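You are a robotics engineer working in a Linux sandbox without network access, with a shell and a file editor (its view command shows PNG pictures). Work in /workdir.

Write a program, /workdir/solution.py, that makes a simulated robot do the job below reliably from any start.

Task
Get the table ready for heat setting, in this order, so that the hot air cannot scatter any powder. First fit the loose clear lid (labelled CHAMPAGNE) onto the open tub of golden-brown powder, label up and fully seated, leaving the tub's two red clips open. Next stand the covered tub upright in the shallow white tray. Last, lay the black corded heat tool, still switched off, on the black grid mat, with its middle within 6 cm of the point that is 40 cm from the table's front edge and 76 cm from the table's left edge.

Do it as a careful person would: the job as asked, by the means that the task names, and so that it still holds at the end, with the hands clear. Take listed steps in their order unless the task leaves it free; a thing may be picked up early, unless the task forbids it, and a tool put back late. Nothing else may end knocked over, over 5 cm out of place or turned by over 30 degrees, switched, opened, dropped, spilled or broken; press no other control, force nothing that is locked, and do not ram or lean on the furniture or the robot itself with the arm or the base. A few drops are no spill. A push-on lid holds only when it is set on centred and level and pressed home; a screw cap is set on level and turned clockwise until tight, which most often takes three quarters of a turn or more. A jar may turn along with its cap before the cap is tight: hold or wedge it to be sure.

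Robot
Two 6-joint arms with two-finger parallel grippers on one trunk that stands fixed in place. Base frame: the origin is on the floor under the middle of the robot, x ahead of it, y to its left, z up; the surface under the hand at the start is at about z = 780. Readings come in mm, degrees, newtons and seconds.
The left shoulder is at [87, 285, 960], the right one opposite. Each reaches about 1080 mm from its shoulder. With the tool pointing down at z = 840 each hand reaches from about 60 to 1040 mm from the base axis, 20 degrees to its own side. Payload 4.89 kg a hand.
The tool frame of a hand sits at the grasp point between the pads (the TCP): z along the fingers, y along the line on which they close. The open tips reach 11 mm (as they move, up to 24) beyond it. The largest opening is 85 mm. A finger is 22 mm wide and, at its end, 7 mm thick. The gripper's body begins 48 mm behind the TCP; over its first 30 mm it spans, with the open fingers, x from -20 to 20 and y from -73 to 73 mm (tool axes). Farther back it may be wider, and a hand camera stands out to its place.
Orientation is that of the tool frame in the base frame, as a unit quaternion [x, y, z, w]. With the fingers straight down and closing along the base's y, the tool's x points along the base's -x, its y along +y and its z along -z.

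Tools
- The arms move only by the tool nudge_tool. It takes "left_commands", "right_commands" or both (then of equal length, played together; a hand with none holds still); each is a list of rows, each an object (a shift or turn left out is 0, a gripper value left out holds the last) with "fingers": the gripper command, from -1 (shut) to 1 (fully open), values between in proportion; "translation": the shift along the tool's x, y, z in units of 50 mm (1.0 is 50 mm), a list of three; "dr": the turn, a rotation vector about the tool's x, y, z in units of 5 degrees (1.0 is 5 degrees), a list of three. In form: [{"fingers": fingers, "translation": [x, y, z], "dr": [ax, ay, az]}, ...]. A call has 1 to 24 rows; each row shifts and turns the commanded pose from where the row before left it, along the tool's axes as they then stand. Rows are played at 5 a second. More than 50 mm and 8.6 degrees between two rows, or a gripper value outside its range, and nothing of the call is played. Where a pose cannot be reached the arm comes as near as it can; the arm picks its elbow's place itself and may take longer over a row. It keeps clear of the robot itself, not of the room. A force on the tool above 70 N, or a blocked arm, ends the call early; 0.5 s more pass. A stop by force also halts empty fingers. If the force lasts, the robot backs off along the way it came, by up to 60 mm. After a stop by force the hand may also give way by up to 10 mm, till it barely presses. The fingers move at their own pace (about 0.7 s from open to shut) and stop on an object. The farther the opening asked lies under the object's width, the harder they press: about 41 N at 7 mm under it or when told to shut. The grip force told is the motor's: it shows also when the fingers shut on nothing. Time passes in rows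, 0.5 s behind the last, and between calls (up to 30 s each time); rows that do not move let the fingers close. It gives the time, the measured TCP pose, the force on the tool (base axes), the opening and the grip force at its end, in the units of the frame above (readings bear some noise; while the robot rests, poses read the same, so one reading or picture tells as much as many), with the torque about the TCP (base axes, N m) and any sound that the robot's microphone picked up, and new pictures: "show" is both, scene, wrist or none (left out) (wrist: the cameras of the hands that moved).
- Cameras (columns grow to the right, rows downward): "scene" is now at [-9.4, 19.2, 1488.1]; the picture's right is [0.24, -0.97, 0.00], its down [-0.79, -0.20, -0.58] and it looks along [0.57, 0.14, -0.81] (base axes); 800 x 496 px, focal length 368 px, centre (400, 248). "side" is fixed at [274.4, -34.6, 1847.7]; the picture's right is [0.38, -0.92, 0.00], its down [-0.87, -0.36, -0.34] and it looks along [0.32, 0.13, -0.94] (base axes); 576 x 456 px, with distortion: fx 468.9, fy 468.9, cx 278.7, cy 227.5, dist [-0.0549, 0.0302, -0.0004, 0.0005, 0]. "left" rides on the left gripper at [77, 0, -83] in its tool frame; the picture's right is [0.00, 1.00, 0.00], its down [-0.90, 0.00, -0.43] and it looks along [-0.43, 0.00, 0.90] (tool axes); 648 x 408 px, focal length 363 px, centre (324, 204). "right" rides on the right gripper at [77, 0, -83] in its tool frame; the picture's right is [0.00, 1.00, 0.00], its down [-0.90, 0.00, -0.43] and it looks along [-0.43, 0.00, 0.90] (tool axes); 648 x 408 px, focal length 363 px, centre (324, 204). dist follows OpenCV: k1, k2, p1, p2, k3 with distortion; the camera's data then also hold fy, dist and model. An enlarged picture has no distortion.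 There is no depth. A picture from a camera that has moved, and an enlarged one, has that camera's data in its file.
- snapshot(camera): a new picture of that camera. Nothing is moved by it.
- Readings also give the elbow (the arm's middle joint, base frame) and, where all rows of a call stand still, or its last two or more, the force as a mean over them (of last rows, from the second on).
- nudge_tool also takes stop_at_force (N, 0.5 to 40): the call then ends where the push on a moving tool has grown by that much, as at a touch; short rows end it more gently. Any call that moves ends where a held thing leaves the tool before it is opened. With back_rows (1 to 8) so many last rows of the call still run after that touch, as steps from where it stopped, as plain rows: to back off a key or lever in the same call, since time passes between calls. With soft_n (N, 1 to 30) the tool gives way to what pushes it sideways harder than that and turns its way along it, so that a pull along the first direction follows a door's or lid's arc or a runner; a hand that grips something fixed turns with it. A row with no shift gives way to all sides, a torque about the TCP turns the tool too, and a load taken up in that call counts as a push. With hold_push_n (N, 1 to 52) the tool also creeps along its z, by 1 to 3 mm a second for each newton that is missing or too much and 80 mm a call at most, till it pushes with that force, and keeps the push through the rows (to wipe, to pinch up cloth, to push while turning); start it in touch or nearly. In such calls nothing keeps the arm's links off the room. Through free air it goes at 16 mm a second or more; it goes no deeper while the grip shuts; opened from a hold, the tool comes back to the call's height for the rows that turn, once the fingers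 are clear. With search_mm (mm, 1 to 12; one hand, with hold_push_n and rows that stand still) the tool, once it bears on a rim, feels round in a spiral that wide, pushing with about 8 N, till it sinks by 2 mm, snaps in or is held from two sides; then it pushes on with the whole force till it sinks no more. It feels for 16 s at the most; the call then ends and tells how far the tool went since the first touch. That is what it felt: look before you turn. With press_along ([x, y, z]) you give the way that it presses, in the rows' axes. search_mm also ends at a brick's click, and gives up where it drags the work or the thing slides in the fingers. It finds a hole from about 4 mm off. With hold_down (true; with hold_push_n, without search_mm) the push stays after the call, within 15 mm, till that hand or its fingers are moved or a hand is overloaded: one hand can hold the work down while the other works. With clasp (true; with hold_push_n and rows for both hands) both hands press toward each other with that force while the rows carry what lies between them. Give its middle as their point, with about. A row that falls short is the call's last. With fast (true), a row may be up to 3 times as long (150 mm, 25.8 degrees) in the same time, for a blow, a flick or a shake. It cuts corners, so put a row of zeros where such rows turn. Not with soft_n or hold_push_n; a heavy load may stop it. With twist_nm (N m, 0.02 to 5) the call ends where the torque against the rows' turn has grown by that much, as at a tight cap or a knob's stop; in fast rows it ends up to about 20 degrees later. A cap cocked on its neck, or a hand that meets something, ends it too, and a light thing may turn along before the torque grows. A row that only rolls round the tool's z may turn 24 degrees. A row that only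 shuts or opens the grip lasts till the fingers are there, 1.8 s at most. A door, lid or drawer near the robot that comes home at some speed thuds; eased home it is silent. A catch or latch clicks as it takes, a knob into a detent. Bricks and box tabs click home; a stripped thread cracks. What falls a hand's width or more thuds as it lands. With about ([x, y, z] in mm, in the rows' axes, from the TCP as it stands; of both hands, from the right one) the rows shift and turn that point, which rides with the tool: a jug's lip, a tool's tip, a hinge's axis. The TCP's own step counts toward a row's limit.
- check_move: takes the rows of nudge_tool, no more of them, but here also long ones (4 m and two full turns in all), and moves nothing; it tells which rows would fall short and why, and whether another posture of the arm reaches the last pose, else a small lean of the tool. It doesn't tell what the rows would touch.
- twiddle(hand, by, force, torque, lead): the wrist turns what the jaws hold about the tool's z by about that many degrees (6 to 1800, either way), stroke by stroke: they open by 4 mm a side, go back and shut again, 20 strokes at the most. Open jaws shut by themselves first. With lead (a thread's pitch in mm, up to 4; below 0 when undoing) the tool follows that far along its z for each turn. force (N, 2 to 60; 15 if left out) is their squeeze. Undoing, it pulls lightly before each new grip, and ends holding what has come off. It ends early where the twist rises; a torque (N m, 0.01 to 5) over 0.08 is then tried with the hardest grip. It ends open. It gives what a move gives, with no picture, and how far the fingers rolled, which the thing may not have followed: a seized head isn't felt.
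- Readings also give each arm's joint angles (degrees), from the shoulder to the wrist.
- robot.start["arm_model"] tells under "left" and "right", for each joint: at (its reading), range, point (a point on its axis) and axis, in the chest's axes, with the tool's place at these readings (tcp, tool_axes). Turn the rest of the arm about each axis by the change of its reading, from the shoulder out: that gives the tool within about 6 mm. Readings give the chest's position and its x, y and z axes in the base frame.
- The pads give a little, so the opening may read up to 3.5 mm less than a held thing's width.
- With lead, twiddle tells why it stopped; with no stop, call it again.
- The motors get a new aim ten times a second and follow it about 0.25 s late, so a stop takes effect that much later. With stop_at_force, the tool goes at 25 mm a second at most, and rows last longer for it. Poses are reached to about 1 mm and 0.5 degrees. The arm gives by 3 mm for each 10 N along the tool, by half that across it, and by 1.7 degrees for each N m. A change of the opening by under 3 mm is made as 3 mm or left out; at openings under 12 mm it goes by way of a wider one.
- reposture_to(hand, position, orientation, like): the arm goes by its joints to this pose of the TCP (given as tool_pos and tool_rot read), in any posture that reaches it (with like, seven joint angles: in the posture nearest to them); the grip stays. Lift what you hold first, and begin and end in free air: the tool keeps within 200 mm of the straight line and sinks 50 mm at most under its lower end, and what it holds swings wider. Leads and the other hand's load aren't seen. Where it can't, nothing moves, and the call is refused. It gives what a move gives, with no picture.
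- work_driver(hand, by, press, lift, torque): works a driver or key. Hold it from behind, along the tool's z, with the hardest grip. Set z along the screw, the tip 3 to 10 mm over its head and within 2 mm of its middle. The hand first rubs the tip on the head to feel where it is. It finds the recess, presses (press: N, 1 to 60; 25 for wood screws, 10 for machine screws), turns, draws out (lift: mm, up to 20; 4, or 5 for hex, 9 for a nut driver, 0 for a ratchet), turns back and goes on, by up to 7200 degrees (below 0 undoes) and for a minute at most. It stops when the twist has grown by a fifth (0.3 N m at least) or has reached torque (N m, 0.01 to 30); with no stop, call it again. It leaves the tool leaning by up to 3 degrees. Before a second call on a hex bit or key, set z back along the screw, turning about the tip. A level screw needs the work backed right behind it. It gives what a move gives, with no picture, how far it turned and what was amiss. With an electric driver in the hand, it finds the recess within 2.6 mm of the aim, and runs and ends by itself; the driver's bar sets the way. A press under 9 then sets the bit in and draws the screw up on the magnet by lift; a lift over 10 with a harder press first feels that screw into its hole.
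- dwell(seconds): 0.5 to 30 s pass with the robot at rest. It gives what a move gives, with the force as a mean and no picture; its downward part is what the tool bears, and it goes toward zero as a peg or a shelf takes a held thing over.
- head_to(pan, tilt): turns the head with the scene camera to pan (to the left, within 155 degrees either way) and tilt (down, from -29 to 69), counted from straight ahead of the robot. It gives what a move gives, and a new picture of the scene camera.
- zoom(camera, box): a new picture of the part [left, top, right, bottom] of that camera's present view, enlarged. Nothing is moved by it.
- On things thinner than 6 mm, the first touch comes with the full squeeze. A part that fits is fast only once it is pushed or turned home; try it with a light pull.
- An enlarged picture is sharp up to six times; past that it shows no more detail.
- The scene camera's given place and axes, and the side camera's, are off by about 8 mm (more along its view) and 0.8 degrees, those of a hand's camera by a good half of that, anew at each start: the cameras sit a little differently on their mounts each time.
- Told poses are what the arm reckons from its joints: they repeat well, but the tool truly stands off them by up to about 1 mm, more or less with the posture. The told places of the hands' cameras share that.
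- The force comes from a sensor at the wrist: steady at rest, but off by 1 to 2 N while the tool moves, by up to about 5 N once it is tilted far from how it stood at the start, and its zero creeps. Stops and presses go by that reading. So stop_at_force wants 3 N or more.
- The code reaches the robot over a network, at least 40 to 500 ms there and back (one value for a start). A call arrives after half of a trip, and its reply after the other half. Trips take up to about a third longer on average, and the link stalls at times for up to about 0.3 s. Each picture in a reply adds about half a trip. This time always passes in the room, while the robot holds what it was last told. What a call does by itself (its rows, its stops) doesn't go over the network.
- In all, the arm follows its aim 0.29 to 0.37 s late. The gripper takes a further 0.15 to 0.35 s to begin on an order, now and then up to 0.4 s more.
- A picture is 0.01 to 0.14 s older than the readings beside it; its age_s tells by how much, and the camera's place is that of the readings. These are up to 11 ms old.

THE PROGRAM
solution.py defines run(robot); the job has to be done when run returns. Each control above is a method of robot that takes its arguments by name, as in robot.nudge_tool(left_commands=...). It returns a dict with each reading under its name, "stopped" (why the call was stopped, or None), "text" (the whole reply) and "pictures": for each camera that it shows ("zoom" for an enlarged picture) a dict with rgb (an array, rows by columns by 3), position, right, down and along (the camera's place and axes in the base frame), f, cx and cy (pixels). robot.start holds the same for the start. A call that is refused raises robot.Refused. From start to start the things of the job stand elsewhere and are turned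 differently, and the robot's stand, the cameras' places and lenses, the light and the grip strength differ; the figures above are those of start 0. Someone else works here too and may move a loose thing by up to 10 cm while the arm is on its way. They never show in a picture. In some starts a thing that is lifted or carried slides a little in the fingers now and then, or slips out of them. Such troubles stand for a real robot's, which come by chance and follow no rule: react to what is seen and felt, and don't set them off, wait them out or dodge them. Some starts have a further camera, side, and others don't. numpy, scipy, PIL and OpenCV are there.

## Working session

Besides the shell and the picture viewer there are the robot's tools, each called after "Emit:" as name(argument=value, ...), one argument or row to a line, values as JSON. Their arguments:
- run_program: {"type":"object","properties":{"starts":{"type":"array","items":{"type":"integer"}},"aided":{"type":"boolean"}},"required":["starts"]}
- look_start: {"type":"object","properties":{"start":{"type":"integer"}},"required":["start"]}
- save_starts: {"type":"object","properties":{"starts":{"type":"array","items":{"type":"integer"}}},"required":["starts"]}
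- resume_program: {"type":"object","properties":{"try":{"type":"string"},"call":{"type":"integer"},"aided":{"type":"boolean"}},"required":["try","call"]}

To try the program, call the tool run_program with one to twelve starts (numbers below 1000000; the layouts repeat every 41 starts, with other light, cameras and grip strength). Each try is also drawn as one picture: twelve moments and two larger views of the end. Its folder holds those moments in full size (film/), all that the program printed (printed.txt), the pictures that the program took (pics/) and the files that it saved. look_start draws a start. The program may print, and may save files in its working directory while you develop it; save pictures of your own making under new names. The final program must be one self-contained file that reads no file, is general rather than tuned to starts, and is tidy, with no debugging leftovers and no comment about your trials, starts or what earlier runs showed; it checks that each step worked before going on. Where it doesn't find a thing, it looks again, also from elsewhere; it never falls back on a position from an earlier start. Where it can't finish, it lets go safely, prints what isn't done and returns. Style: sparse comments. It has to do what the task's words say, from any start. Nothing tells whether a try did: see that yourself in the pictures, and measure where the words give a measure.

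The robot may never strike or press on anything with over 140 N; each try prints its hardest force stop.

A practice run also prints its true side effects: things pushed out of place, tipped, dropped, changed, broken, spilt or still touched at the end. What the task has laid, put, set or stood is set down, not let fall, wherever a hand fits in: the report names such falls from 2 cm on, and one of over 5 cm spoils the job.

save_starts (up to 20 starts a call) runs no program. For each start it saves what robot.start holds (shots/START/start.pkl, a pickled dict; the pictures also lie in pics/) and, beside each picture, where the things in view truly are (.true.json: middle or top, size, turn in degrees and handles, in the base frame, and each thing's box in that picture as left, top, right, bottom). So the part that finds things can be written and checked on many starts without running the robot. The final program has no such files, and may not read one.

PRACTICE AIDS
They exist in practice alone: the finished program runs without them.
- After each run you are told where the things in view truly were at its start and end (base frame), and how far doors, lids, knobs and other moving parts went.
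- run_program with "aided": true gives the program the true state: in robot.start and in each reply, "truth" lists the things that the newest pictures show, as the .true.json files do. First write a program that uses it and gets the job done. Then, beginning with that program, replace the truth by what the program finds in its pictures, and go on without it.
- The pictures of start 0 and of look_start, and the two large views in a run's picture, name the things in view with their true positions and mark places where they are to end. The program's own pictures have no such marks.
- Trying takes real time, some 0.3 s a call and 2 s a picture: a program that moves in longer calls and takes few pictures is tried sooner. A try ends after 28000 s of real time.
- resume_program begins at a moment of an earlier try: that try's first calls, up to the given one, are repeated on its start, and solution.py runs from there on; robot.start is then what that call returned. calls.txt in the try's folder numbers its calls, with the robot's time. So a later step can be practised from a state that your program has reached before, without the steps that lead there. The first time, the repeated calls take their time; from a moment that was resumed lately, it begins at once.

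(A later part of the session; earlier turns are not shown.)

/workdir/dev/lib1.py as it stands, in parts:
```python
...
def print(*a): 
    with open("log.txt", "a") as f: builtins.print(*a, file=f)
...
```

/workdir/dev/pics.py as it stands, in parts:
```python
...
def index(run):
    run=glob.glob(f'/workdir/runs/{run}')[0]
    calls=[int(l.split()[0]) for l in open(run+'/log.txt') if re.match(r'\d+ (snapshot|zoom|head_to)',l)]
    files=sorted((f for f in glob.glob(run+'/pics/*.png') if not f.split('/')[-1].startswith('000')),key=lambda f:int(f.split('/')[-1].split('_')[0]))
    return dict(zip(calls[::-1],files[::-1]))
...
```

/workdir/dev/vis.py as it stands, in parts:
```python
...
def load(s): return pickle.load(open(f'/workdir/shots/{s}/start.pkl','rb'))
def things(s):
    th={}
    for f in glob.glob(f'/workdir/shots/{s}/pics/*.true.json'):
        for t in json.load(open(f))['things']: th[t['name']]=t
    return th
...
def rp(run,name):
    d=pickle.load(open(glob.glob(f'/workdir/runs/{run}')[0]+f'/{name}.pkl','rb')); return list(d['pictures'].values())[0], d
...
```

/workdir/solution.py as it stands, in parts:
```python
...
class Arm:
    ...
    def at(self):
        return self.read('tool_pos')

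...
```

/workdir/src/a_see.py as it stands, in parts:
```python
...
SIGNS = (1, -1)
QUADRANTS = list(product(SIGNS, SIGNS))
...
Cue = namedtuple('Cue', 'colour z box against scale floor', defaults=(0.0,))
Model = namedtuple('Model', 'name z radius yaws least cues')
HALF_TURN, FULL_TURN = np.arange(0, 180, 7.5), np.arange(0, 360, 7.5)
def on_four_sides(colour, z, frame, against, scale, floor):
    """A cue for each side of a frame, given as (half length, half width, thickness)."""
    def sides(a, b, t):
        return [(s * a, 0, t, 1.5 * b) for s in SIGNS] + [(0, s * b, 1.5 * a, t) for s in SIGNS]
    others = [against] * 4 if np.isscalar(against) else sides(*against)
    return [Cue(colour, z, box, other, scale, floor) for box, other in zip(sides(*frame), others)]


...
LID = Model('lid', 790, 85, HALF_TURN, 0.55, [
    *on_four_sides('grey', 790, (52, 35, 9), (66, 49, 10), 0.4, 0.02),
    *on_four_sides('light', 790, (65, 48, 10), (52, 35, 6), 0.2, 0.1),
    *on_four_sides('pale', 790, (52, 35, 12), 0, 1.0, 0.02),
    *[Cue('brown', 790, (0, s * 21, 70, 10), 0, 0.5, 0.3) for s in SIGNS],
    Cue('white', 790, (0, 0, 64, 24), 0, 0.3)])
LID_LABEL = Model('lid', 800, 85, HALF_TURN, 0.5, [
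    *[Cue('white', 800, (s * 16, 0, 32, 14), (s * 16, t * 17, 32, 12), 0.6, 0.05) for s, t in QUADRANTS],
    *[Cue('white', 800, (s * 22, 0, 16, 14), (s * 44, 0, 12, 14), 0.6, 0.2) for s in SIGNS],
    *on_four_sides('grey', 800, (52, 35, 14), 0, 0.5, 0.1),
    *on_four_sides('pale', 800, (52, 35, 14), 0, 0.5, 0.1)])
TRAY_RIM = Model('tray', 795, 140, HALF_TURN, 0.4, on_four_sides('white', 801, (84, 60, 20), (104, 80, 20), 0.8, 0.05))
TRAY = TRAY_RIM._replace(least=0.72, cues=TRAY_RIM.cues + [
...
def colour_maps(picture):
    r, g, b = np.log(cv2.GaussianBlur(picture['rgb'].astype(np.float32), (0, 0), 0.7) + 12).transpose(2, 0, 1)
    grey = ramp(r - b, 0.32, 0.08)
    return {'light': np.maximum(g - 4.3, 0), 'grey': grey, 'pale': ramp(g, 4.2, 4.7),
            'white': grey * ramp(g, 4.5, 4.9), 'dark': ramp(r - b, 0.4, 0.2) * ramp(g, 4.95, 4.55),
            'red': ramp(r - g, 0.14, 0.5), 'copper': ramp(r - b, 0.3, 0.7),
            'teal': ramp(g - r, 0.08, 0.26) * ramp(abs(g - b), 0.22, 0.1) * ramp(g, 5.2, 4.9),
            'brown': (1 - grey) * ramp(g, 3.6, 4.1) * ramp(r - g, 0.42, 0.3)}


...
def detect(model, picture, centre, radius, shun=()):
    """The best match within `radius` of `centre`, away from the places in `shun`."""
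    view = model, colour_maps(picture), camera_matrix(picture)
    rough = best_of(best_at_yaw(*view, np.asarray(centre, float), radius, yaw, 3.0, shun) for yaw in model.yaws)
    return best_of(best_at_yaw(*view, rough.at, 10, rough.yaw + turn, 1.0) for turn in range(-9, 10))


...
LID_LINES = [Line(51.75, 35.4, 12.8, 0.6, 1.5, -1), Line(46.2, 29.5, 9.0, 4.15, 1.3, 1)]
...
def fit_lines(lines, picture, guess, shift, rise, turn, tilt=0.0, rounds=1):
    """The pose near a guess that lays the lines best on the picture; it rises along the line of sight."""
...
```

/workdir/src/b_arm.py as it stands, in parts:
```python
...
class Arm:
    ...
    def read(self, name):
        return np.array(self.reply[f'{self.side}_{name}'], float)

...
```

View /workdir/start0/pics/000_scene.png

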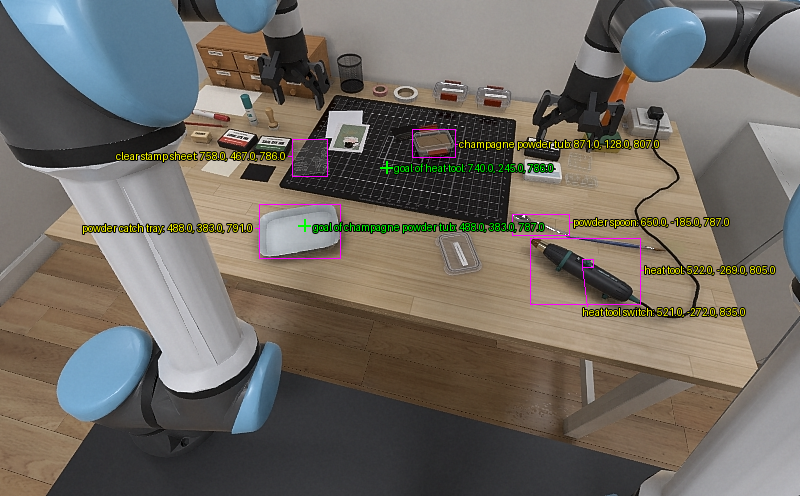

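```bash
cd /workdir && cat dev/t7.py && cat dev/pics.py && cat dev/lg.py && ls runs && python3 dev/lg.py 011_start0 | head -150
```

```text
import sys,time; sys.path[:0]=['dev','src']
from vis import load,things,rp
from pics import pic as rpic
from a_see import *
np.set_printoptions(precision=1,suppress=True,linewidth=200)
def show(tag,p,c,rad=170):
    o=tag
    for M in (LID,LID_LABEL):
        k=detect(M,p,np.add(c,[20,20,0]),rad); o+=f' | {k.at[:2]-c[:2]} {k.yaw:.0f} {k.score:.2f}'
    t0=time.time(); f=fit_lines(LID_LINES,p,k,12,14,8,6); t1=time.time()
    o+=f' || {f.at-c} {f.yaw:.1f} {f.lean:.1f} {f.roll:.1f} {f.score:.2f} {t1-t0:.1f}s'
    f=fit_lines(LID_LINES,p,k._replace(at=k.at+(p['position']-k.at)*15/(p['position']-k.at)[2]),13,32,15,32,rounds=15)
    print(o,f' || {f.at-c} {f.yaw:.1f} {f.lean:.1f} {f.roll:.1f} {f.score:.2f} {time.time()-t1:.1f}s')
show('drop',rpic('011_start1',57),np.array([681,118,798.]))
show('cov',rpic('011_start0',47),np.array([871,128,831.]))
show('tray',rpic('011_start0',64),np.array([486,380,829.]))
for s in (2,5,27,34):
    c=np.array(things(s)['champagne tub lid']['centre'])+[0,0,6.]
    for n in ('lidA','lidD','front'): show(f'{s} {n}',rp(f'010_start{s}',n)[0],c)
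    p=rp(f'010_start{s}','scene')[0]; k=detect(LID_LABEL,p,(750,100,0),750); print('scene',k.at-c,k.score)
import sys,glob,re,json,cv2,numpy as np
def index(run):
    run=glob.glob(f'/workdir/runs/{run}')[0]
    calls=[int(l.split()[0]) for l in open(run+'/log.txt') if re.match(r'\d+ (snapshot|zoom|head_to)',l)]
    files=sorted((f for f in glob.glob(run+'/pics/*.png') if not f.split('/')[-1].startswith('000')),key=lambda f:int(f.split('/')[-1].split('_')[0]))
    return dict(zip(calls[::-1],files[::-1]))
def pic(run,n):
    f=index(run)[n]; j=json.load(open(f[:-3]+'json')); j=j.get('camera_data',j)
    p={k:(np.array(v) if isinstance(v,list) else v) for k,v in j.items()}; p['rgb']=cv2.imread(f)[...,::-1].copy(); return p
if __name__=='__main__':
    ims=[]
    for a in sys.argv[1:]:
        if not a.isdigit(): run=a; continue
        im=cv2.resize(cv2.imread(index(run)[int(a)]),(648,408)); cv2.putText(im,f'{run} {a}',(5,15),0,0.5,(0,255,255),1); ims.append(im)
    c=3 if len(ims)>4 else 2
    while len(ims)%c: ims.append(ims[0]*0)
    cv2.imwrite('/workdir/v/m.png',np.vstack([np.hstack(ims[i:i+c]) for i in range(0,len(ims),c)]))
import sys,glob,re
run=glob.glob(f'/workdir/runs/{sys.argv[1]}')[0]
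a,b=(int(sys.argv[2]),int(sys.argv[3])) if len(sys.argv)>3 else (0,9999)
full=len(sys.argv)>3; n=0
for l in open(run+'/log.txt'):
    m=re.match(r'(\d+) ',l)
    if m: n=int(m[1])
    if not a<=n<=b: continue
    if l.startswith('      T') and 'T' not in sys.argv: continue
    if full or l.startswith('  #') or 'heard' in l: print((f'{n}' if l.startswith('  #') else '')+l.rstrip()[:190])
004_start0
005_start0
006_start0
007_start0
008_start3
008_start7
008_start8
009_start24
009_start3
009_start7
010_start2
010_start27
010_start34
010_start5
011_start0
011_start1
3  # edge ([ 346. 1000.  780.] 0.00 0.91)
6  # candidate lid [500.1  10.  790. ] ([499.6  10.9 790. ] 25.50 0.85)
7  # candidate tub [846.5 139.5 820. ] ([845.6 139.  820. ] 115.50 0.95)
8  # candidate tray [468.6 390.9 795. ] ([467.7 390.5 795. ] 116.50 0.85)
9  # candidate heat tool [ 503.  -257.3  810. ] ([ 503.8 -257.9  810. ] 243.00 0.86)
12  # edge ([347.  34. 780.] 1.00 0.90)
12  # goal [746.8 240.4 786. ] [ 346. 1000.  780.] [347.  34. 780.]
14  # inspect lid [499.6  10.9 790. ] ([516.9  -4.7 790. ] 22.50 0.80)
14  # confirm ([518.2  -4.6 793.9] 25.13 0.00 0.45)
18  # calibrate [([524.6  -0.4 792.6] 24.93 0.00 0.85), ([514.9   0.  793.2] 24.96 0.00 0.86)]
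20  # inspect tub [845.6 139.  820. ] ([869.5 128.4 820. ] 116.50 0.96)
23  # rim ([870.8 127.9 827.7] -63.49 0.00 0.91)
26  # inspect lid [518.2  -4.6 793.9] ([518.2   0.8 790. ] 23.50 0.82)
26  # confirm ([518.8  -0.  792.9] 25.19 0.00 0.56)
29  # lid ([519.7   0.1 791.6] 25.08 0.00 0.88)
35  # hover ([868.5 125.8 820. ] 114.50 0.77)
35  # held ([869.9 127.3 897.1] -63.17 -0.23 0.76) [870.4 128.2 902.9] -63.34
35  # held ([869.8 127.4 897.3] -63.12 0.00 0.76)
38  # touch 0 0 [ 0.  -0.1  1.9]
39 L t75.7 [871.4, 128.4, 835.3] F[-1.7, 0.5, 14.4] o78.4 g36.4 22 ['heard: snap']
39  # press [ 0.  -0.3 -1. ]
45  # inspect tray [467.7 390.5 795. ] ([487.3 382.3 795. ] 116.50 0.85)
47  # inspect tub [869.5 128.4 820. ] ([873.2 128.2 820. ] 116.00 0.93)
49  # lid ([872.1 128.4 830.1] -64.12 0.00 0.70)
56  # load 1.50 ([866.7 141.5 849.8] 114.50 0.78)
58  # tray ([475.1 398.2 795. ] 127.50 0.57) ([487.3 382.3 795. ] 116.50 0.85)
59  # floor [486.5 381.1 833. ]
64  # inspect tub [486.5 381.1 820. ] ([486.5 381.1 820. ] 117.00 0.93)
66  # inspect tray [487.3 382.3 795. ] ([486.3 382.1 795. ] 116.50 0.62)
69  # candidate tray [852.7 400.5 795. ] ([852.5 401.5 795. ] 6.50 0.70)
71  # inspect tray [852.5 401.5 795. ] ([889.8 402.3 795. ] 7.50 0.63)
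72  # candidate tray [900.9 827.8 795. ] ([947.8 875.  795. ] 2.50 0.52)
73  # candidate tray [467.6 390.6 795. ] ([467.6 390.6 795. ] 116.00 0.66)
75  # inspect tray [467.6 390.6 795. ] ([485.3 381.8 795. ] 115.50 0.64)
77  # inspect tray [476. 550. 795.] ([486.5 383.  795. ] 116.00 0.60)
79  # inspect tray [486.5 383.  795. ] ([485.9 381.9 795. ] 116.50 0.64)
81  # inspect tray [706. 550. 795.] ([717.4 648.1 795. ] 158.50 0.21)
83  # inspect tray [936. 550. 795.] ([894.3 407.3 795. ] 8.50 0.64)
85  # inspect tray [894.3 407.3 795. ] ([892.1 401.  795. ] 7.50 0.64)
87  # inspect tray [936. 330. 795.] ([893.9 397.1 795. ] 7.50 0.65)
89  # inspect tray [893.9 397.1 795. ] ([892.3 401.9 795. ] 6.50 0.64)
91  # inspect tray [706. 330. 795.] ([872.5 391.8 795. ] 38.00 0.52)
93  # inspect tray [476. 330. 795.] ([485.1 381.5 795. ] 116.50 0.65)
95  # inspect tray [485.1 381.5 795. ] ([486.  381.9 795. ] 116.50 0.64)
97  # inspect tray [476. 110. 795.] ([574.  257.4 795. ] 141.00 0.11)
99  # inspect tray [706. 110. 795.] ([708.2  -1.9 795. ] 30.00 0.19)
101  # inspect tray [936. 110. 795.] ([817.1 -12.1 795. ] 2.00 0.25)
103  # inspect tray [ 936. -110.  795.] ([ 887.9 -184.2  795. ] 154.50 0.33)
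105  # inspect tray [ 706. -110.  795.] ([ 872.5 -171.7  795. ] 149.00 0.31)
107  # inspect tray [ 476. -110.  795.] ([ 612.1 -217.3  795. ] 88.50 0.09)
109  # inspect tray [ 476. -330.  795.] ([ 588.3 -288.1  795. ] 71.50 0.09)
111  # inspect tray [ 706. -330.  795.] ([ 845.8 -222.7  795. ] 69.00 0.19)
113  # inspect tray [ 936. -330.  795.] ([ 882.  -203.8  795. ] 37.50 0.31)
116  # SETBACK stand_tub the left arm fell short
118  # inspect tray [487.3 382.3 795. ] ([486.3 382.1 795. ] 116.50 0.62)
121  # candidate tray [852.7 400.5 795. ] ([852.5 401.5 795. ] 6.50 0.70)
123  # inspect tray [852.5 401.5 795. ] ([889.7 402.3 795. ] 6.50 0.64)
124  # candidate tray [900.9 827.8 795. ] ([942.  878.8 795. ] -1.50 0.52)
125  # candidate tray [467.6 390.6 795. ] ([467.6 390.6 795. ] 116.00 0.66)
127  # inspect tray [467.6 390.6 795. ] ([485.3 381.8 795. ] 115.50 0.62)
129  # inspect tray [476. 550. 795.] ([487.  382.4 795. ] 115.50 0.59)
131  # inspect tray [487.  382.4 795. ] ([486.1 382.  795. ] 116.00 0.62)
133  # inspect tray [706. 550. 795.] ([718.9 646.4 795. ] 157.50 0.21)
135  # inspect tray [936. 550. 795.] ([894.3 407.3 795. ] 8.50 0.64)
137  # inspect tray [894.3 407.3 795. ] ([892.1 401.  795. ] 7.50 0.65)
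139  # inspect tray [936. 330. 795.] ([893.9 397.1 795. ] 7.50 0.65)
141  # inspect tray [893.9 397.1 795. ] ([892.4 400.9 795. ] 7.50 0.64)
143  # inspect tray [706. 330. 795.] ([872.8 390.2 795. ] 38.50 0.51)
145  # inspect tray [476. 330. 795.] ([485.1 381.5 795. ] 116.50 0.64)
147  # inspect tray [485.1 381.5 795. ] ([486.  381.9 795. ] 116.50 0.62)
149  # inspect tray [476. 110. 795.] ([573.8 257.4 795. ] 142.00 0.11)
151  # inspect tray [706. 110. 795.] ([686. -62. 795.] 90.00 0.21)
153  # inspect tray [936. 110. 795.] ([792.8  11.  795. ] 89.00 0.24)
155  # inspect tray [ 936. -110.  795.] ([ 887.  -183.8  795. ] 154.50 0.33)
157  # inspect tray [ 706. -110.  795.] ([ 872.5 -171.7  795. ] 149.00 0.30)
159  # inspect tray [ 476. -110.  795.] ([ 615.  -215.7  795. ] 86.00 0.10)
161  # inspect tray [ 476. -330.  795.] ([ 569.9 -315.6  795. ] 93.50 0.12)
163  # inspect tray [ 706. -330.  795.] ([ 846.4 -222.7  795. ] 76.50 0.20)
165  # inspect tray [ 936. -330.  795.] ([ 881.4 -203.   795. ] 37.50 0.31)
170  # inspect tray [ 936. -550.  795.] ([1106.7 -598.   795. ] 46.50 0.38)
174  # inspect tray [ 706. -550.  795.] ([ 657.6 -686.2  795. ] 108.00 0.30)
176  # inspect tray [ 476. -550.  795.] ([ 476.8 -725.7  795. ] 0.50 0.32)
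179  # real time 380.92
```

```bash
cd /workdir && python3 dev/lg.py 011_start1 20 60 | head -90; python3 dev/pics.py 011_start1 57 011_start0 35 47 64
```

```text
20 snapshot {'camera': 'left'}
20  # inspect tub [1055.1  146.7  820. ] ([1062.2  140.7  820. ] 39.50 0.93)
20  # pinch left [1020.2  114.6  845. ] -50.50 35
21 L t53.6 [924.9, 183.5, 999.8] F[0.5, -0.5, -0.3] o29.6 g0.0
22 L t56.1 [1019.6, 114.3, 885.5] F[1.2, -0.4, -0.3] o29.6 g0.0
23 snapshot {'camera': 'left'}
23  # before pinch ([1058.8  138.5  820. ] 41.00 0.86)
24 L t60.6 [1020.1, 114.3, 844.0] F[0.8, -0.2, -0.4] o29.6 g0.1 4.0
25 L t62.4 [1020.4, 114.3, 845.2] F[1.2, -1.0, 1.7] o3.2 g38.1
26 L t64.2 [1020.3, 114.2, 857.1] F[0.7, -0.1, -2.4] o2.8 g37.9
27 L t69.3 [744.2, 210.2, 858.6] F[0.5, -0.3, -2.2] o2.4 g37.4
28 L t71.7 [744.2, 209.6, 850.1] F[0.6, -0.1, -0.1] o2.8 g38.2 4.0 ['stopped in row 8 (left hand): the force on the tool changed by as much as was asked; the commanded pose now li']
29 L t73.4 [744.8, 209.7, 846.6] F[1.2, -0.8, 0.5] o3.2 g38.3 4.0 ['stopped in row 4 (left hand): the force on the tool changed by as much as was asked; the commanded pose now li']
30 L t75.0 [744.1, 209.9, 845.8] F[1.5, -0.1, -0.4] o26.8 g0.0
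31 L t76.5 [743.7, 209.9, 879.9] F[0.5, -0.2, -1.4] o26.8 g0.1
32 L t78.5 [743.8, 209.8, 879.7] F[0.4, -0.4, -1.3] o85.2 g0.0
33 L t80.9 [723.2, 251.3, 1036.1] F[0.2, -0.1, -0.5] o85.2 g0.0
34 snapshot {'camera': 'left'}
34  # inspect tub [786.2 235.7 820. ] ([787.6 235.6 820. ] 40.50 0.97)
35 L t84.3 [787.2, 235.8, 879.2] F[-0.2, 0.5, -0.2] o85.2 g0.0
36 L t85.6 [787.4, 235.9, 864.5] F[0.4, 0.5, 0.2] o85.2 g0.1
37 snapshot {'camera': 'left'}
37  # rim ([787.8 235.3 827.5] 40.78 0.00 0.84)
38 L t87.6 [787.6, 235.8, 879.0] F[0.5, 0.4, -0.2] o85.2 g0.1
39 L t90.8 [519.7, 46.4, 1005.0] F[0.4, 0.4, -0.5] o85.2 g0.1
40 snapshot {'camera': 'left'}
40  # inspect lid [570.5   3.3 787.6] ([570.   2. 790.] 24.50 0.83)
40  # confirm ([570.6   1.5 793.9] 24.90 0.00 0.28)
41 L t95.2 [569.9, 1.7, 879.6] F[0.0, -0.1, 0.5] o85.2 g0.0
42 L t96.4 [570.9, 1.4, 853.7] F[0.4, -0.1, 0.0] o85.2 g0.1
43 snapshot {'camera': 'left'}
43  # lid ([570.7  -0.1 791.9] 25.02 0.00 0.75)
44 L t98.6 [570.8, -0.1, 812.4] F[0.3, 0.3, 0.4] o85.2 g0.1
45 L t100.9 [570.8, 0.0, 796.7] F[0.7, 0.0, 1.0] o85.2 g0.0 4.0
46 L t102.7 [570.7, 0.0, 797.0] F[1.1, 0.3, 1.4] o78.4 g37.7
47 L t105.2 [570.7, -0.5, 869.1] F[-0.2, 0.5, -0.8] o78.0 g37.6
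48 L t108.1 [741.3, 186.0, 896.5] F[0.3, -0.1, -0.5] o68.4 g0.1  ['stopped in row 11 (left hand): the held thing left the tool; the commanded pose is now the measured one']
48  # SETBACK fit_lid it slipped out of the hand
49 L t109.7 [741.3, 186.0, 896.3] F[0.6, 0.0, -0.7] o85.2 g0.0
50 L t112.1 [725.0, 252.6, 1034.9] F[0.5, 0.0, -0.9] o85.2 g0.0
51 snapshot {'camera': 'left'}
51  # inspect tub [787.6 235.6 820. ] ([787.6 235.6 820. ] 40.50 0.97)
52 L t115.4 [787.2, 235.6, 879.3] F[0.4, 0.6, 0.3] o85.2 g0.1
53 L t116.7 [787.6, 235.8, 865.0] F[0.3, -0.2, 0.4] o85.2 g0.0
54 snapshot {'camera': 'left'}
54  # rim ([788.  235.7 827.6] 40.53 0.00 0.83)
55 L t118.8 [787.2, 235.9, 879.9] F[0.1, -0.5, 0.4] o85.2 g0.2
56 L t121.5 [680.5, 207.4, 1005.0] F[0.1, 0.6, -0.2] o85.2 g0.2
57 snapshot {'camera': 'left'}
57  # inspect lid [741.3 186.  790. ] ([718.9 179.6 790. ] 163.00 0.48)
58 L t126.2 [428.4, 779.6, 1111.0] F[0.9, -0.1, 0.4] o85.2 g0.0
59 head_to {'pan': 0, 'tilt': 48}
60 zoom {'camera': 'scene', 'box': [415, 96, 585, 203]}
60  # candidate lid [1098.  -356.2  790. ] ([1094.8 -356.4  790. ] 115.50 0.69)
```

View /workdir/v/m.png

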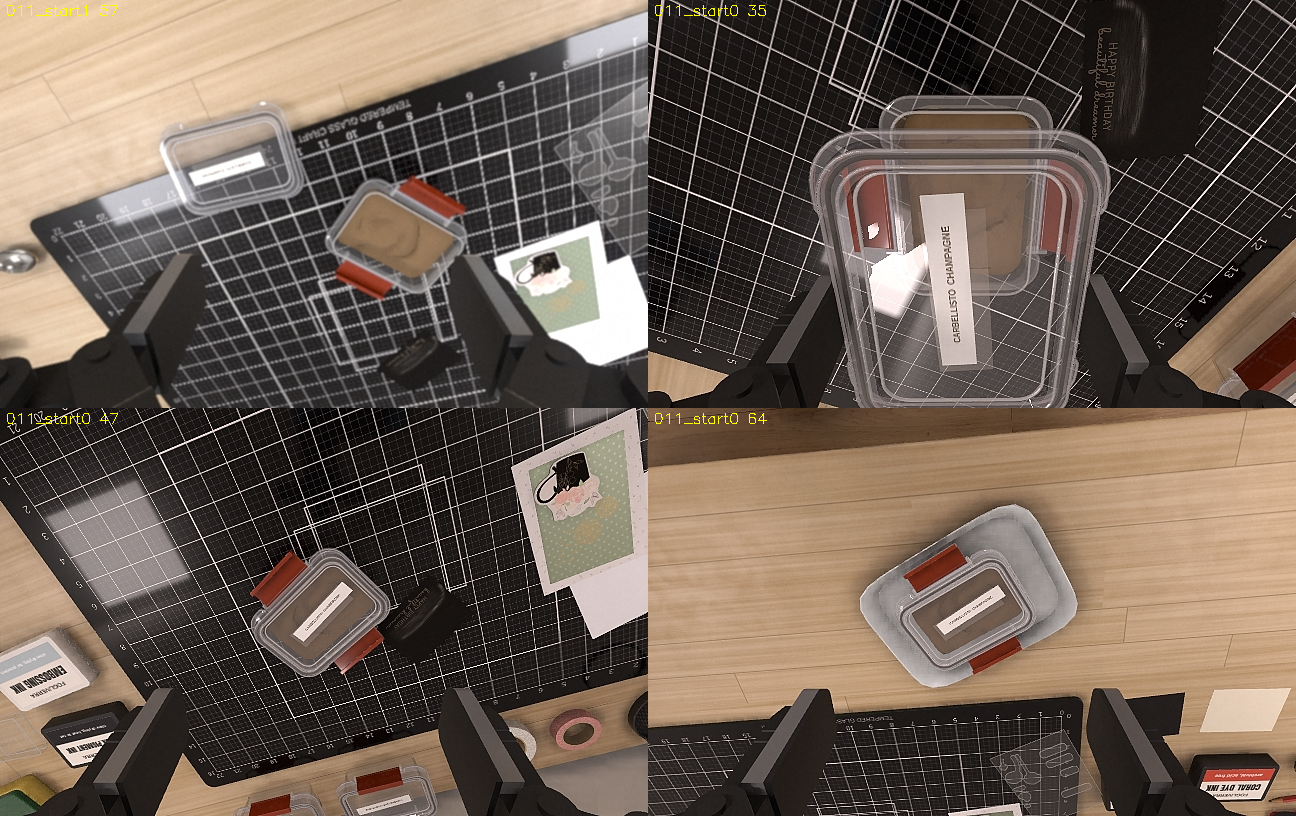

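```bash
cd /workdir && ls runs/011_start1 runs/009_start24 | head -40; cat dev/vis.py; python3 - <<'E'
import json,glob,numpy as np
rows=[]
for s in range(41):
    f=sorted(glob.glob(f'shots/{s}/pics/*scene*.true.json'))[0]
    d=json.load(open(f)); d=d if isinstance(d,list) else d.get('things',d)
    t={x['name']:x for x in d}
    g=lambda n:(t[n]['centre'][:2],t[n].get('yaw')) if n in t else None
    print(s,g('champagne tub lid'),g('champagne powder tub'),g('powder catch tray'),g('heat tool'))
E
```

```text
runs/009_start24:
a.pkl
b.pkl
c.pkl
c2.pkl
calls.txt
d.pkl
film
film.png
i0.pkl
i1.pkl
log.txt
pics
printed.txt
solution.py

runs/011_start1:
calls.txt
film
film.png
log.txt
pics
printed.txt
solution.py
import pickle, json, glob, numpy as np, cv2
def load(s): return pickle.load(open(f'/workdir/shots/{s}/start.pkl','rb'))
def things(s):
    th={}
    for f in glob.glob(f'/workdir/shots/{s}/pics/*.true.json'):
        for t in json.load(open(f))['things']: th[t['name']]=t
    return th
def project(pic, P):
    d = np.asarray(P, float) - pic['position']
    z = d @ pic['along']
    x,y=(d @ pic['right']) / z,(d @ pic['down']) / z
    if 'dist' in pic:
        r2=x*x+y*y; k=1+pic['dist'][0]*r2+pic['dist'][1]*r2*r2; x,y=x*k,y*k
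    return np.stack([pic['cx'] + pic['f'] * x, pic['cy'] + pic['f'] * y], -1)
def ortho(pic,x0,x1,y0,y1,z,res):
    X,Y=np.meshgrid(np.arange(x1,x0,-res),np.arange(y1,y0,-res),indexing='ij')
    u=project(pic,np.stack([X,Y,X*0+z],-1)).astype(np.float32)
    return cv2.remap(pic['rgb'],u[...,0],u[...,1],cv2.INTER_LINEAR)
from scipy.spatial.transform import Rotation as Rot
def rp(run,name):
    d=pickle.load(open(glob.glob(f'/workdir/runs/{run}')[0]+f'/{name}.pkl','rb')); return list(d['pictures'].values())[0], d
def tr(d,name):
    for t in d.get('truth',[]):
        if t['name']==name: return t
def local(pic,c,yaw,z,hu,hv,res):
    U,V=np.meshgrid(np.arange(-hu,hu,res),np.arange(-hv,hv,res))
    a=np.radians(yaw); P=np.stack([c[0]+U*np.cos(a)-V*np.sin(a),c[1]+U*np.sin(a)+V*np.cos(a),U*0+z],-1)
    u=project(pic,P).astype(np.float32)
    return cv2.remap(pic['rgb'],u[...,0],u[...,1],cv2.INTER_CUBIC)
0 None ([871.0, 128.0], -154.0) ([488.0, 383.0], 116.0) ([522.0, -269.0], -117.0)
1 ([570.0, 0.0], -65.0) ([1064.0, 140.0], -50.0) ([486.0, 410.0], 167.0) ([796.0, -352.0], -97.0)
2 ([570.0, 0.0], -65.0) ([729.0, 179.0], 64.0) ([541.0, 496.0], -3.0) ([910.0, -479.0], 17.0)
3 ([520.0, 0.0], -65.0) ([955.0, 132.0], -68.0) ([488.0, 235.0], 135.0) ([579.0, -472.0], 94.0)
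4 ([520.0, 0.0], -65.0) ([840.0, 302.0], -92.0) ([440.0, 509.0], 154.0) ([521.0, -318.0], 94.0)
5 ([570.0, 50.0], -65.0) ([784.0, 35.0], -156.0) ([474.0, 381.0], -36.0) ([843.0, -354.0], -8.0)
6 ([520.0, 0.0], -65.0) ([818.0, 61.0], 96.0) ([424.0, 195.0], -113.0) ([743.0, -343.0], -101.0)
7 ([470.0, -50.0], -65.0) ([937.0, 183.0], 72.0) ([377.0, 203.0], -63.0) ([779.0, -522.0], -127.0)
8 ([520.0, 0.0], -65.0) ([998.0, 122.0], 96.0) ([431.0, 500.0], 132.0) ([823.0, -495.0], 37.0)
9 ([570.0, 0.0], -65.0) ([1032.0, 137.0], 121.0) ([570.0, 527.0], 121.0) ([769.0, -225.0], 91.0)
10 ([570.0, 0.0], -65.0) ([755.0, 95.0], 8.0) ([542.0, 330.0], 173.0) ([567.0, -328.0], -76.0)
11 ([520.0, -50.0], -65.0) ([835.0, 171.0], -14.0) ([457.0, 316.0], 82.0) ([546.0, -305.0], 87.0)
12 ([470.0, 50.0], -65.0) ([623.0, 140.0], -138.0) ([416.0, 443.0], -139.0) ([456.0, -170.0], 81.0)
13 ([520.0, 50.0], -65.0) ([828.0, 185.0], -21.0) ([448.0, 405.0], -72.0) ([725.0, -251.0], -82.0)
14 None ([750.0, -23.0], 85.0) ([486.0, 405.0], -118.0) ([556.0, -404.0], -103.0)
15 ([520.0, -50.0], -65.0) ([1026.0, 171.0], -6.0) ([445.0, 298.0], -33.0) ([712.0, -449.0], 74.0)
16 ([470.0, 50.0], -65.0) ([746.0, 169.0], 10.0) ([383.0, 490.0], 66.0) ([767.0, -414.0], 54.0)
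17 ([470.0, -50.0], -65.0) ([924.0, 232.0], 91.0) ([414.0, 174.0], -38.0) ([673.0, -322.0], -85.0)
18 ([570.0, 50.0], -65.0) ([1005.0, 166.0], 76.0) ([490.0, 279.0], 26.0) ([838.0, -374.0], -5.0)
19 ([520.0, 50.0], -65.0) ([880.0, 60.0], -117.0) ([444.0, 421.0], 26.0) ([747.0, -243.0], 90.0)
20 ([520.0, 0.0], -65.0) ([1029.0, 175.0], 5.0) ([449.0, 496.0], 88.0) ([743.0, -487.0], 108.0)
21 ([570.0, 50.0], -65.0) ([720.0, 169.0], 99.0) ([464.0, 381.0], -106.0) ([775.0, -251.0], -82.0)
22 ([570.0, -50.0], -65.0) ([927.0, -117.0], 77.0) ([548.0, 169.0], -8.0) ([775.0, -351.0], -82.0)
23 ([520.0, 0.0], -65.0) ([681.0, 47.0], -65.0) ([475.0, 381.0], 63.0) ([836.0, -508.0], -78.0)
24 ([470.0, -50.0], -65.0) ([699.0, 293.0], -25.0) ([371.0, 358.0], 117.0) ([742.0, -564.0], -10.0)
25 None ([948.0, 300.0], 21.0) ([432.0, 170.0], -4.0) ([668.0, -345.0], -87.0)
26 None ([983.0, 16.0], -4.0) ([414.0, 154.0], -67.0) ([842.0, -524.0], 24.0)
27 ([570.0, -50.0], -65.0) ([821.0, 286.0], 143.0) ([491.0, 440.0], -13.0) ([607.0, -301.0], 87.0)
28 ([470.0, 0.0], -65.0) ([656.0, 53.0], 149.0) ([378.0, 182.0], 98.0) ([735.0, -465.0], -19.0)
29 ([570.0, 0.0], -65.0) ([1054.0, 267.0], -37.0) ([537.0, 463.0], -16.0) ([533.0, -345.0], 179.0)
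30 None ([942.0, 223.0], -157.0) ([422.0, 327.0], 49.0) ([723.0, -401.0], 28.0)
31 ([470.0, 0.0], -65.0) ([924.0, 109.0], -99.0) ([393.0, 237.0], -145.0) ([740.0, -508.0], -64.0)
32 ([520.0, 0.0], -65.0) ([967.0, 338.0], 30.0) ([454.0, 539.0], -119.0) ([526.0, -240.0], 123.0)
33 ([570.0, 50.0], -65.0) ([841.0, 340.0], 116.0) ([519.0, 425.0], -167.0) ([873.0, -397.0], -166.0)
34 ([470.0, 0.0], -65.0) ([675.0, 333.0], -136.0) ([407.0, 435.0], 33.0) ([529.0, -428.0], -96.0)
35 ([520.0, 50.0], -65.0) ([730.0, 373.0], -58.0) ([467.0, 384.0], 81.0) ([819.0, -439.0], 99.0)
36 None ([1014.0, 149.0], -108.0) ([462.0, 260.0], 40.0) ([686.0, -428.0], 93.0)
37 ([520.0, 0.0], -65.0) ([691.0, 181.0], -78.0) ([433.0, 454.0], 59.0) ([720.0, -419.0], -79.0)
38 ([520.0, 0.0], -65.0) ([787.0, 98.0], 155.0) ([496.0, 371.0], 79.0) ([499.0, -219.0], -144.0)
39 ([570.0, -50.0], -65.0) ([1051.0, 235.0], -177.0) ([548.0, 209.0], 71.0) ([810.0, -413.0], 92.0)
40 ([470.0, 50.0], -65.0) ([643.0, 244.0], 132.0) ([411.0, 465.0], 117.0) ([766.0, -447.0], 54.0)
```

```bash
cd /workdir && python3 - <<'E'
import re
p='src/a_see.py'; s=open(p).read()
old=s[s.index("LID_LABEL = Model("):s.index("TRAY_RIM = Model(")]
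new='''LID_LABEL = Model('lid', 812, 85, HALF_TURN, 0.5, [
    *[Cue('blue', 812, (s * 15, 0, 28, 10), (s * 15, t * 17, 28, 10), 0.25, 0.02) for s, t in QUADRANTS],
    *[Cue('blue', 812, (s * 21, 0, 14, 10), (s * 42, 0, 10, 10), 0.25, 0.1) for s in SIGNS],
    *[Cue('white', 812, (s * 15, 0, 28, 10), 0, 0.6, 0.02) for s in SIGNS],
    *on_four_sides('pale', 812, (50, 34, 14), 0, 0.5, 0.2)])
'''
s=s.replace(old,new)
s=s.replace("return {'light': np.maximum(g - 4.3, 0), 'grey': grey,","return {'light': np.maximum(g - 4.3, 0), 'blue': b, 'grey': grey,")
open(p,'w').write(s)
E
cat > dev/t7.py <<'E'
import sys,time; sys.path[:0]=['dev','src']
from vis import load,things,rp
from pics import pic as rpic
from a_see import *
np.set_printoptions(precision=1,suppress=True,linewidth=200)
def show(tag,p,c,rad=170):
    o=tag; tried=[]
    for M in (LID,LID_LABEL,LID_LABEL):
        k=detect(M,p,np.add(c,[60,60,0]),rad,tried); o+=f' | {k.at[:2]-c[:2]} {k.yaw:.0f} {k.score:.2f}'
        if M is LID_LABEL:
            tried.append(k.at)
            if len(tried)==1: first=k
    t0=time.time(); f=fit_lines(LID_LINES,p,first,12,24,10,4,rounds=3); t1=time.time()
    o+=f' || {f.at-c} {f.yaw:.1f} {f.lean:.1f} {f.roll:.1f} {f.score:.2f} {t1-t0:.1f}s'
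    f=fit_lines(LID_LINES,p,first,13,30,15,32,rounds=15)
    print(o,f' || {f.at-c} {f.yaw:.1f} {f.lean:.1f} {f.roll:.1f} {f.score:.2f} {time.time()-t1:.1f}s')
show('drop',rpic('011_start1',57),np.array([681,118,798.]))
show('cov',rpic('011_start0',47),np.array([871,128,831.]))
show('tray',rpic('011_start0',64),np.array([486,380,829.]))
for s in (2,5,27,34):
    c=np.array(things(s)['champagne tub lid']['centre'])+[0,0,6.]
    for n in ('lidA','lidD'): show(f'{s} {n}',rp(f'010_start{s}',n)[0],c)
E
python3 dev/t7.py
```

```text
drop | [17.9 91.1] 57 0.50 | [-2.  11.9] 87 0.95 | [  0.9 -66.8] 84 0.88 || [ 1.2  3.4 -6.4] 85.0 0.6 -1.1 0.35 0.4s  || [ 1.2  3.4 -6.1] 85.0 0.7 -0.9 0.35 1.2s
cov | [14.6 -5.5] 115 0.40 | [ 5.3 -5.1] 118 0.97 | [ 20.4 196.5] 12 0.79 || [ 1.8 -4.6  1.2] 116.1 -0.3 0.3 0.73 0.4s  || [ 1.7 -4.6  1.4] 116.1 -0.2 0.5 0.73 1.2s
tray | [ 39.2 -26.7] 70 0.47 | [ 3.3 -1.6] 119 0.97 | [ 67.7 -53.1] 52 0.88 || [ 1.2 -4.   1.9] 117.2 -0.0 0.3 0.71 0.3s  || [ 1.2 -4.   1.9] 117.2 0.1 0.3 0.71 1.2s
2 lidA | [-1.   3.3] 24 0.81 | [ -0.2 -11.6] 28 0.97 | [163.4 147. ] 148 0.73 || [0.7 3.1 3.2] 24.8 -0.7 1.1 0.54 0.3s  || [0.6 3.1 3.2] 24.6 -0.5 1.1 0.54 1.2s
2 lidD | [ 4.4 -1.9] 24 0.84 | [-2.3 -6. ] 28 0.97 | [112.7 -12.8] 97 0.58 || [ 1.9 -1.7  1. ] 24.4 0.5 0.0 0.82 0.3s  || [ 1.9 -1.7  1. ] 24.5 0.3 -0.3 0.82 1.2s
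5 lidA | [-3.4  1.3] 24 0.78 | [ -5.  -13.5] 28 0.97 | [115.3 116.9] 84 0.76 || [-4.4  0.8  2.5] 24.8 -0.2 0.5 0.47 0.3s  || [-4.4  0.9  2.5] 24.8 -0.3 0.5 0.47 1.2s
5 lidD | [3.6 5.3] 24 0.83 | [-3.6  0.2] 28 0.97 | [111.5 -53.2] 164 0.65 || [1.3 5.4 0.5] 24.6 0.3 -0.0 0.79 0.3s  || [1.4 5.3 0.6] 24.6 0.1 0.8 0.79 1.2s
27 lidA | [-1.3 -1.1] 26 0.83 | [ -2.1 -16.3] 28 0.97 | [122.2 114.2] 70 0.87 || [-0.4 -2.8  4.9] 24.8 0.1 1.5 0.40 0.3s  || [-0.4 -2.8  5. ] 24.7 0.1 1.3 0.40 1.2s
27 lidD | [0.2 0.6] 24 0.86 | [-5.6 -4.3] 28 0.97 | [111.5 -64.6] 164 0.79 || [-0.4  1.   4.2] 24.7 0.5 0.1 0.75 0.3s  || [-0.4  1.1  4.2] 24.6 0.5 -0.6 0.75 1.2s
34 lidA | [-0.3 -0.8] 26 0.86 | [  0.4 -14.8] 29 0.97 | [124.2 115.7] 68 0.90 || [-0.1  1.9 -1.8] 24.9 0.5 -0.1 0.65 0.4s  || [-0.1  2.  -1.9] 24.8 0.5 -0.2 0.65 1.2s
34 lidD | [ 2.3 -1.7] 24 0.86 | [-2.9 -5.2] 29 0.97 | [110.5  -6.7] 97 0.58 || [ 1.1 -0.6 -3.9] 25.1 0.5 0.2 0.86 0.4s  || [ 1.1 -0.5 -3.9] 25.1 0.2 -0.6 0.87 1.2s
```

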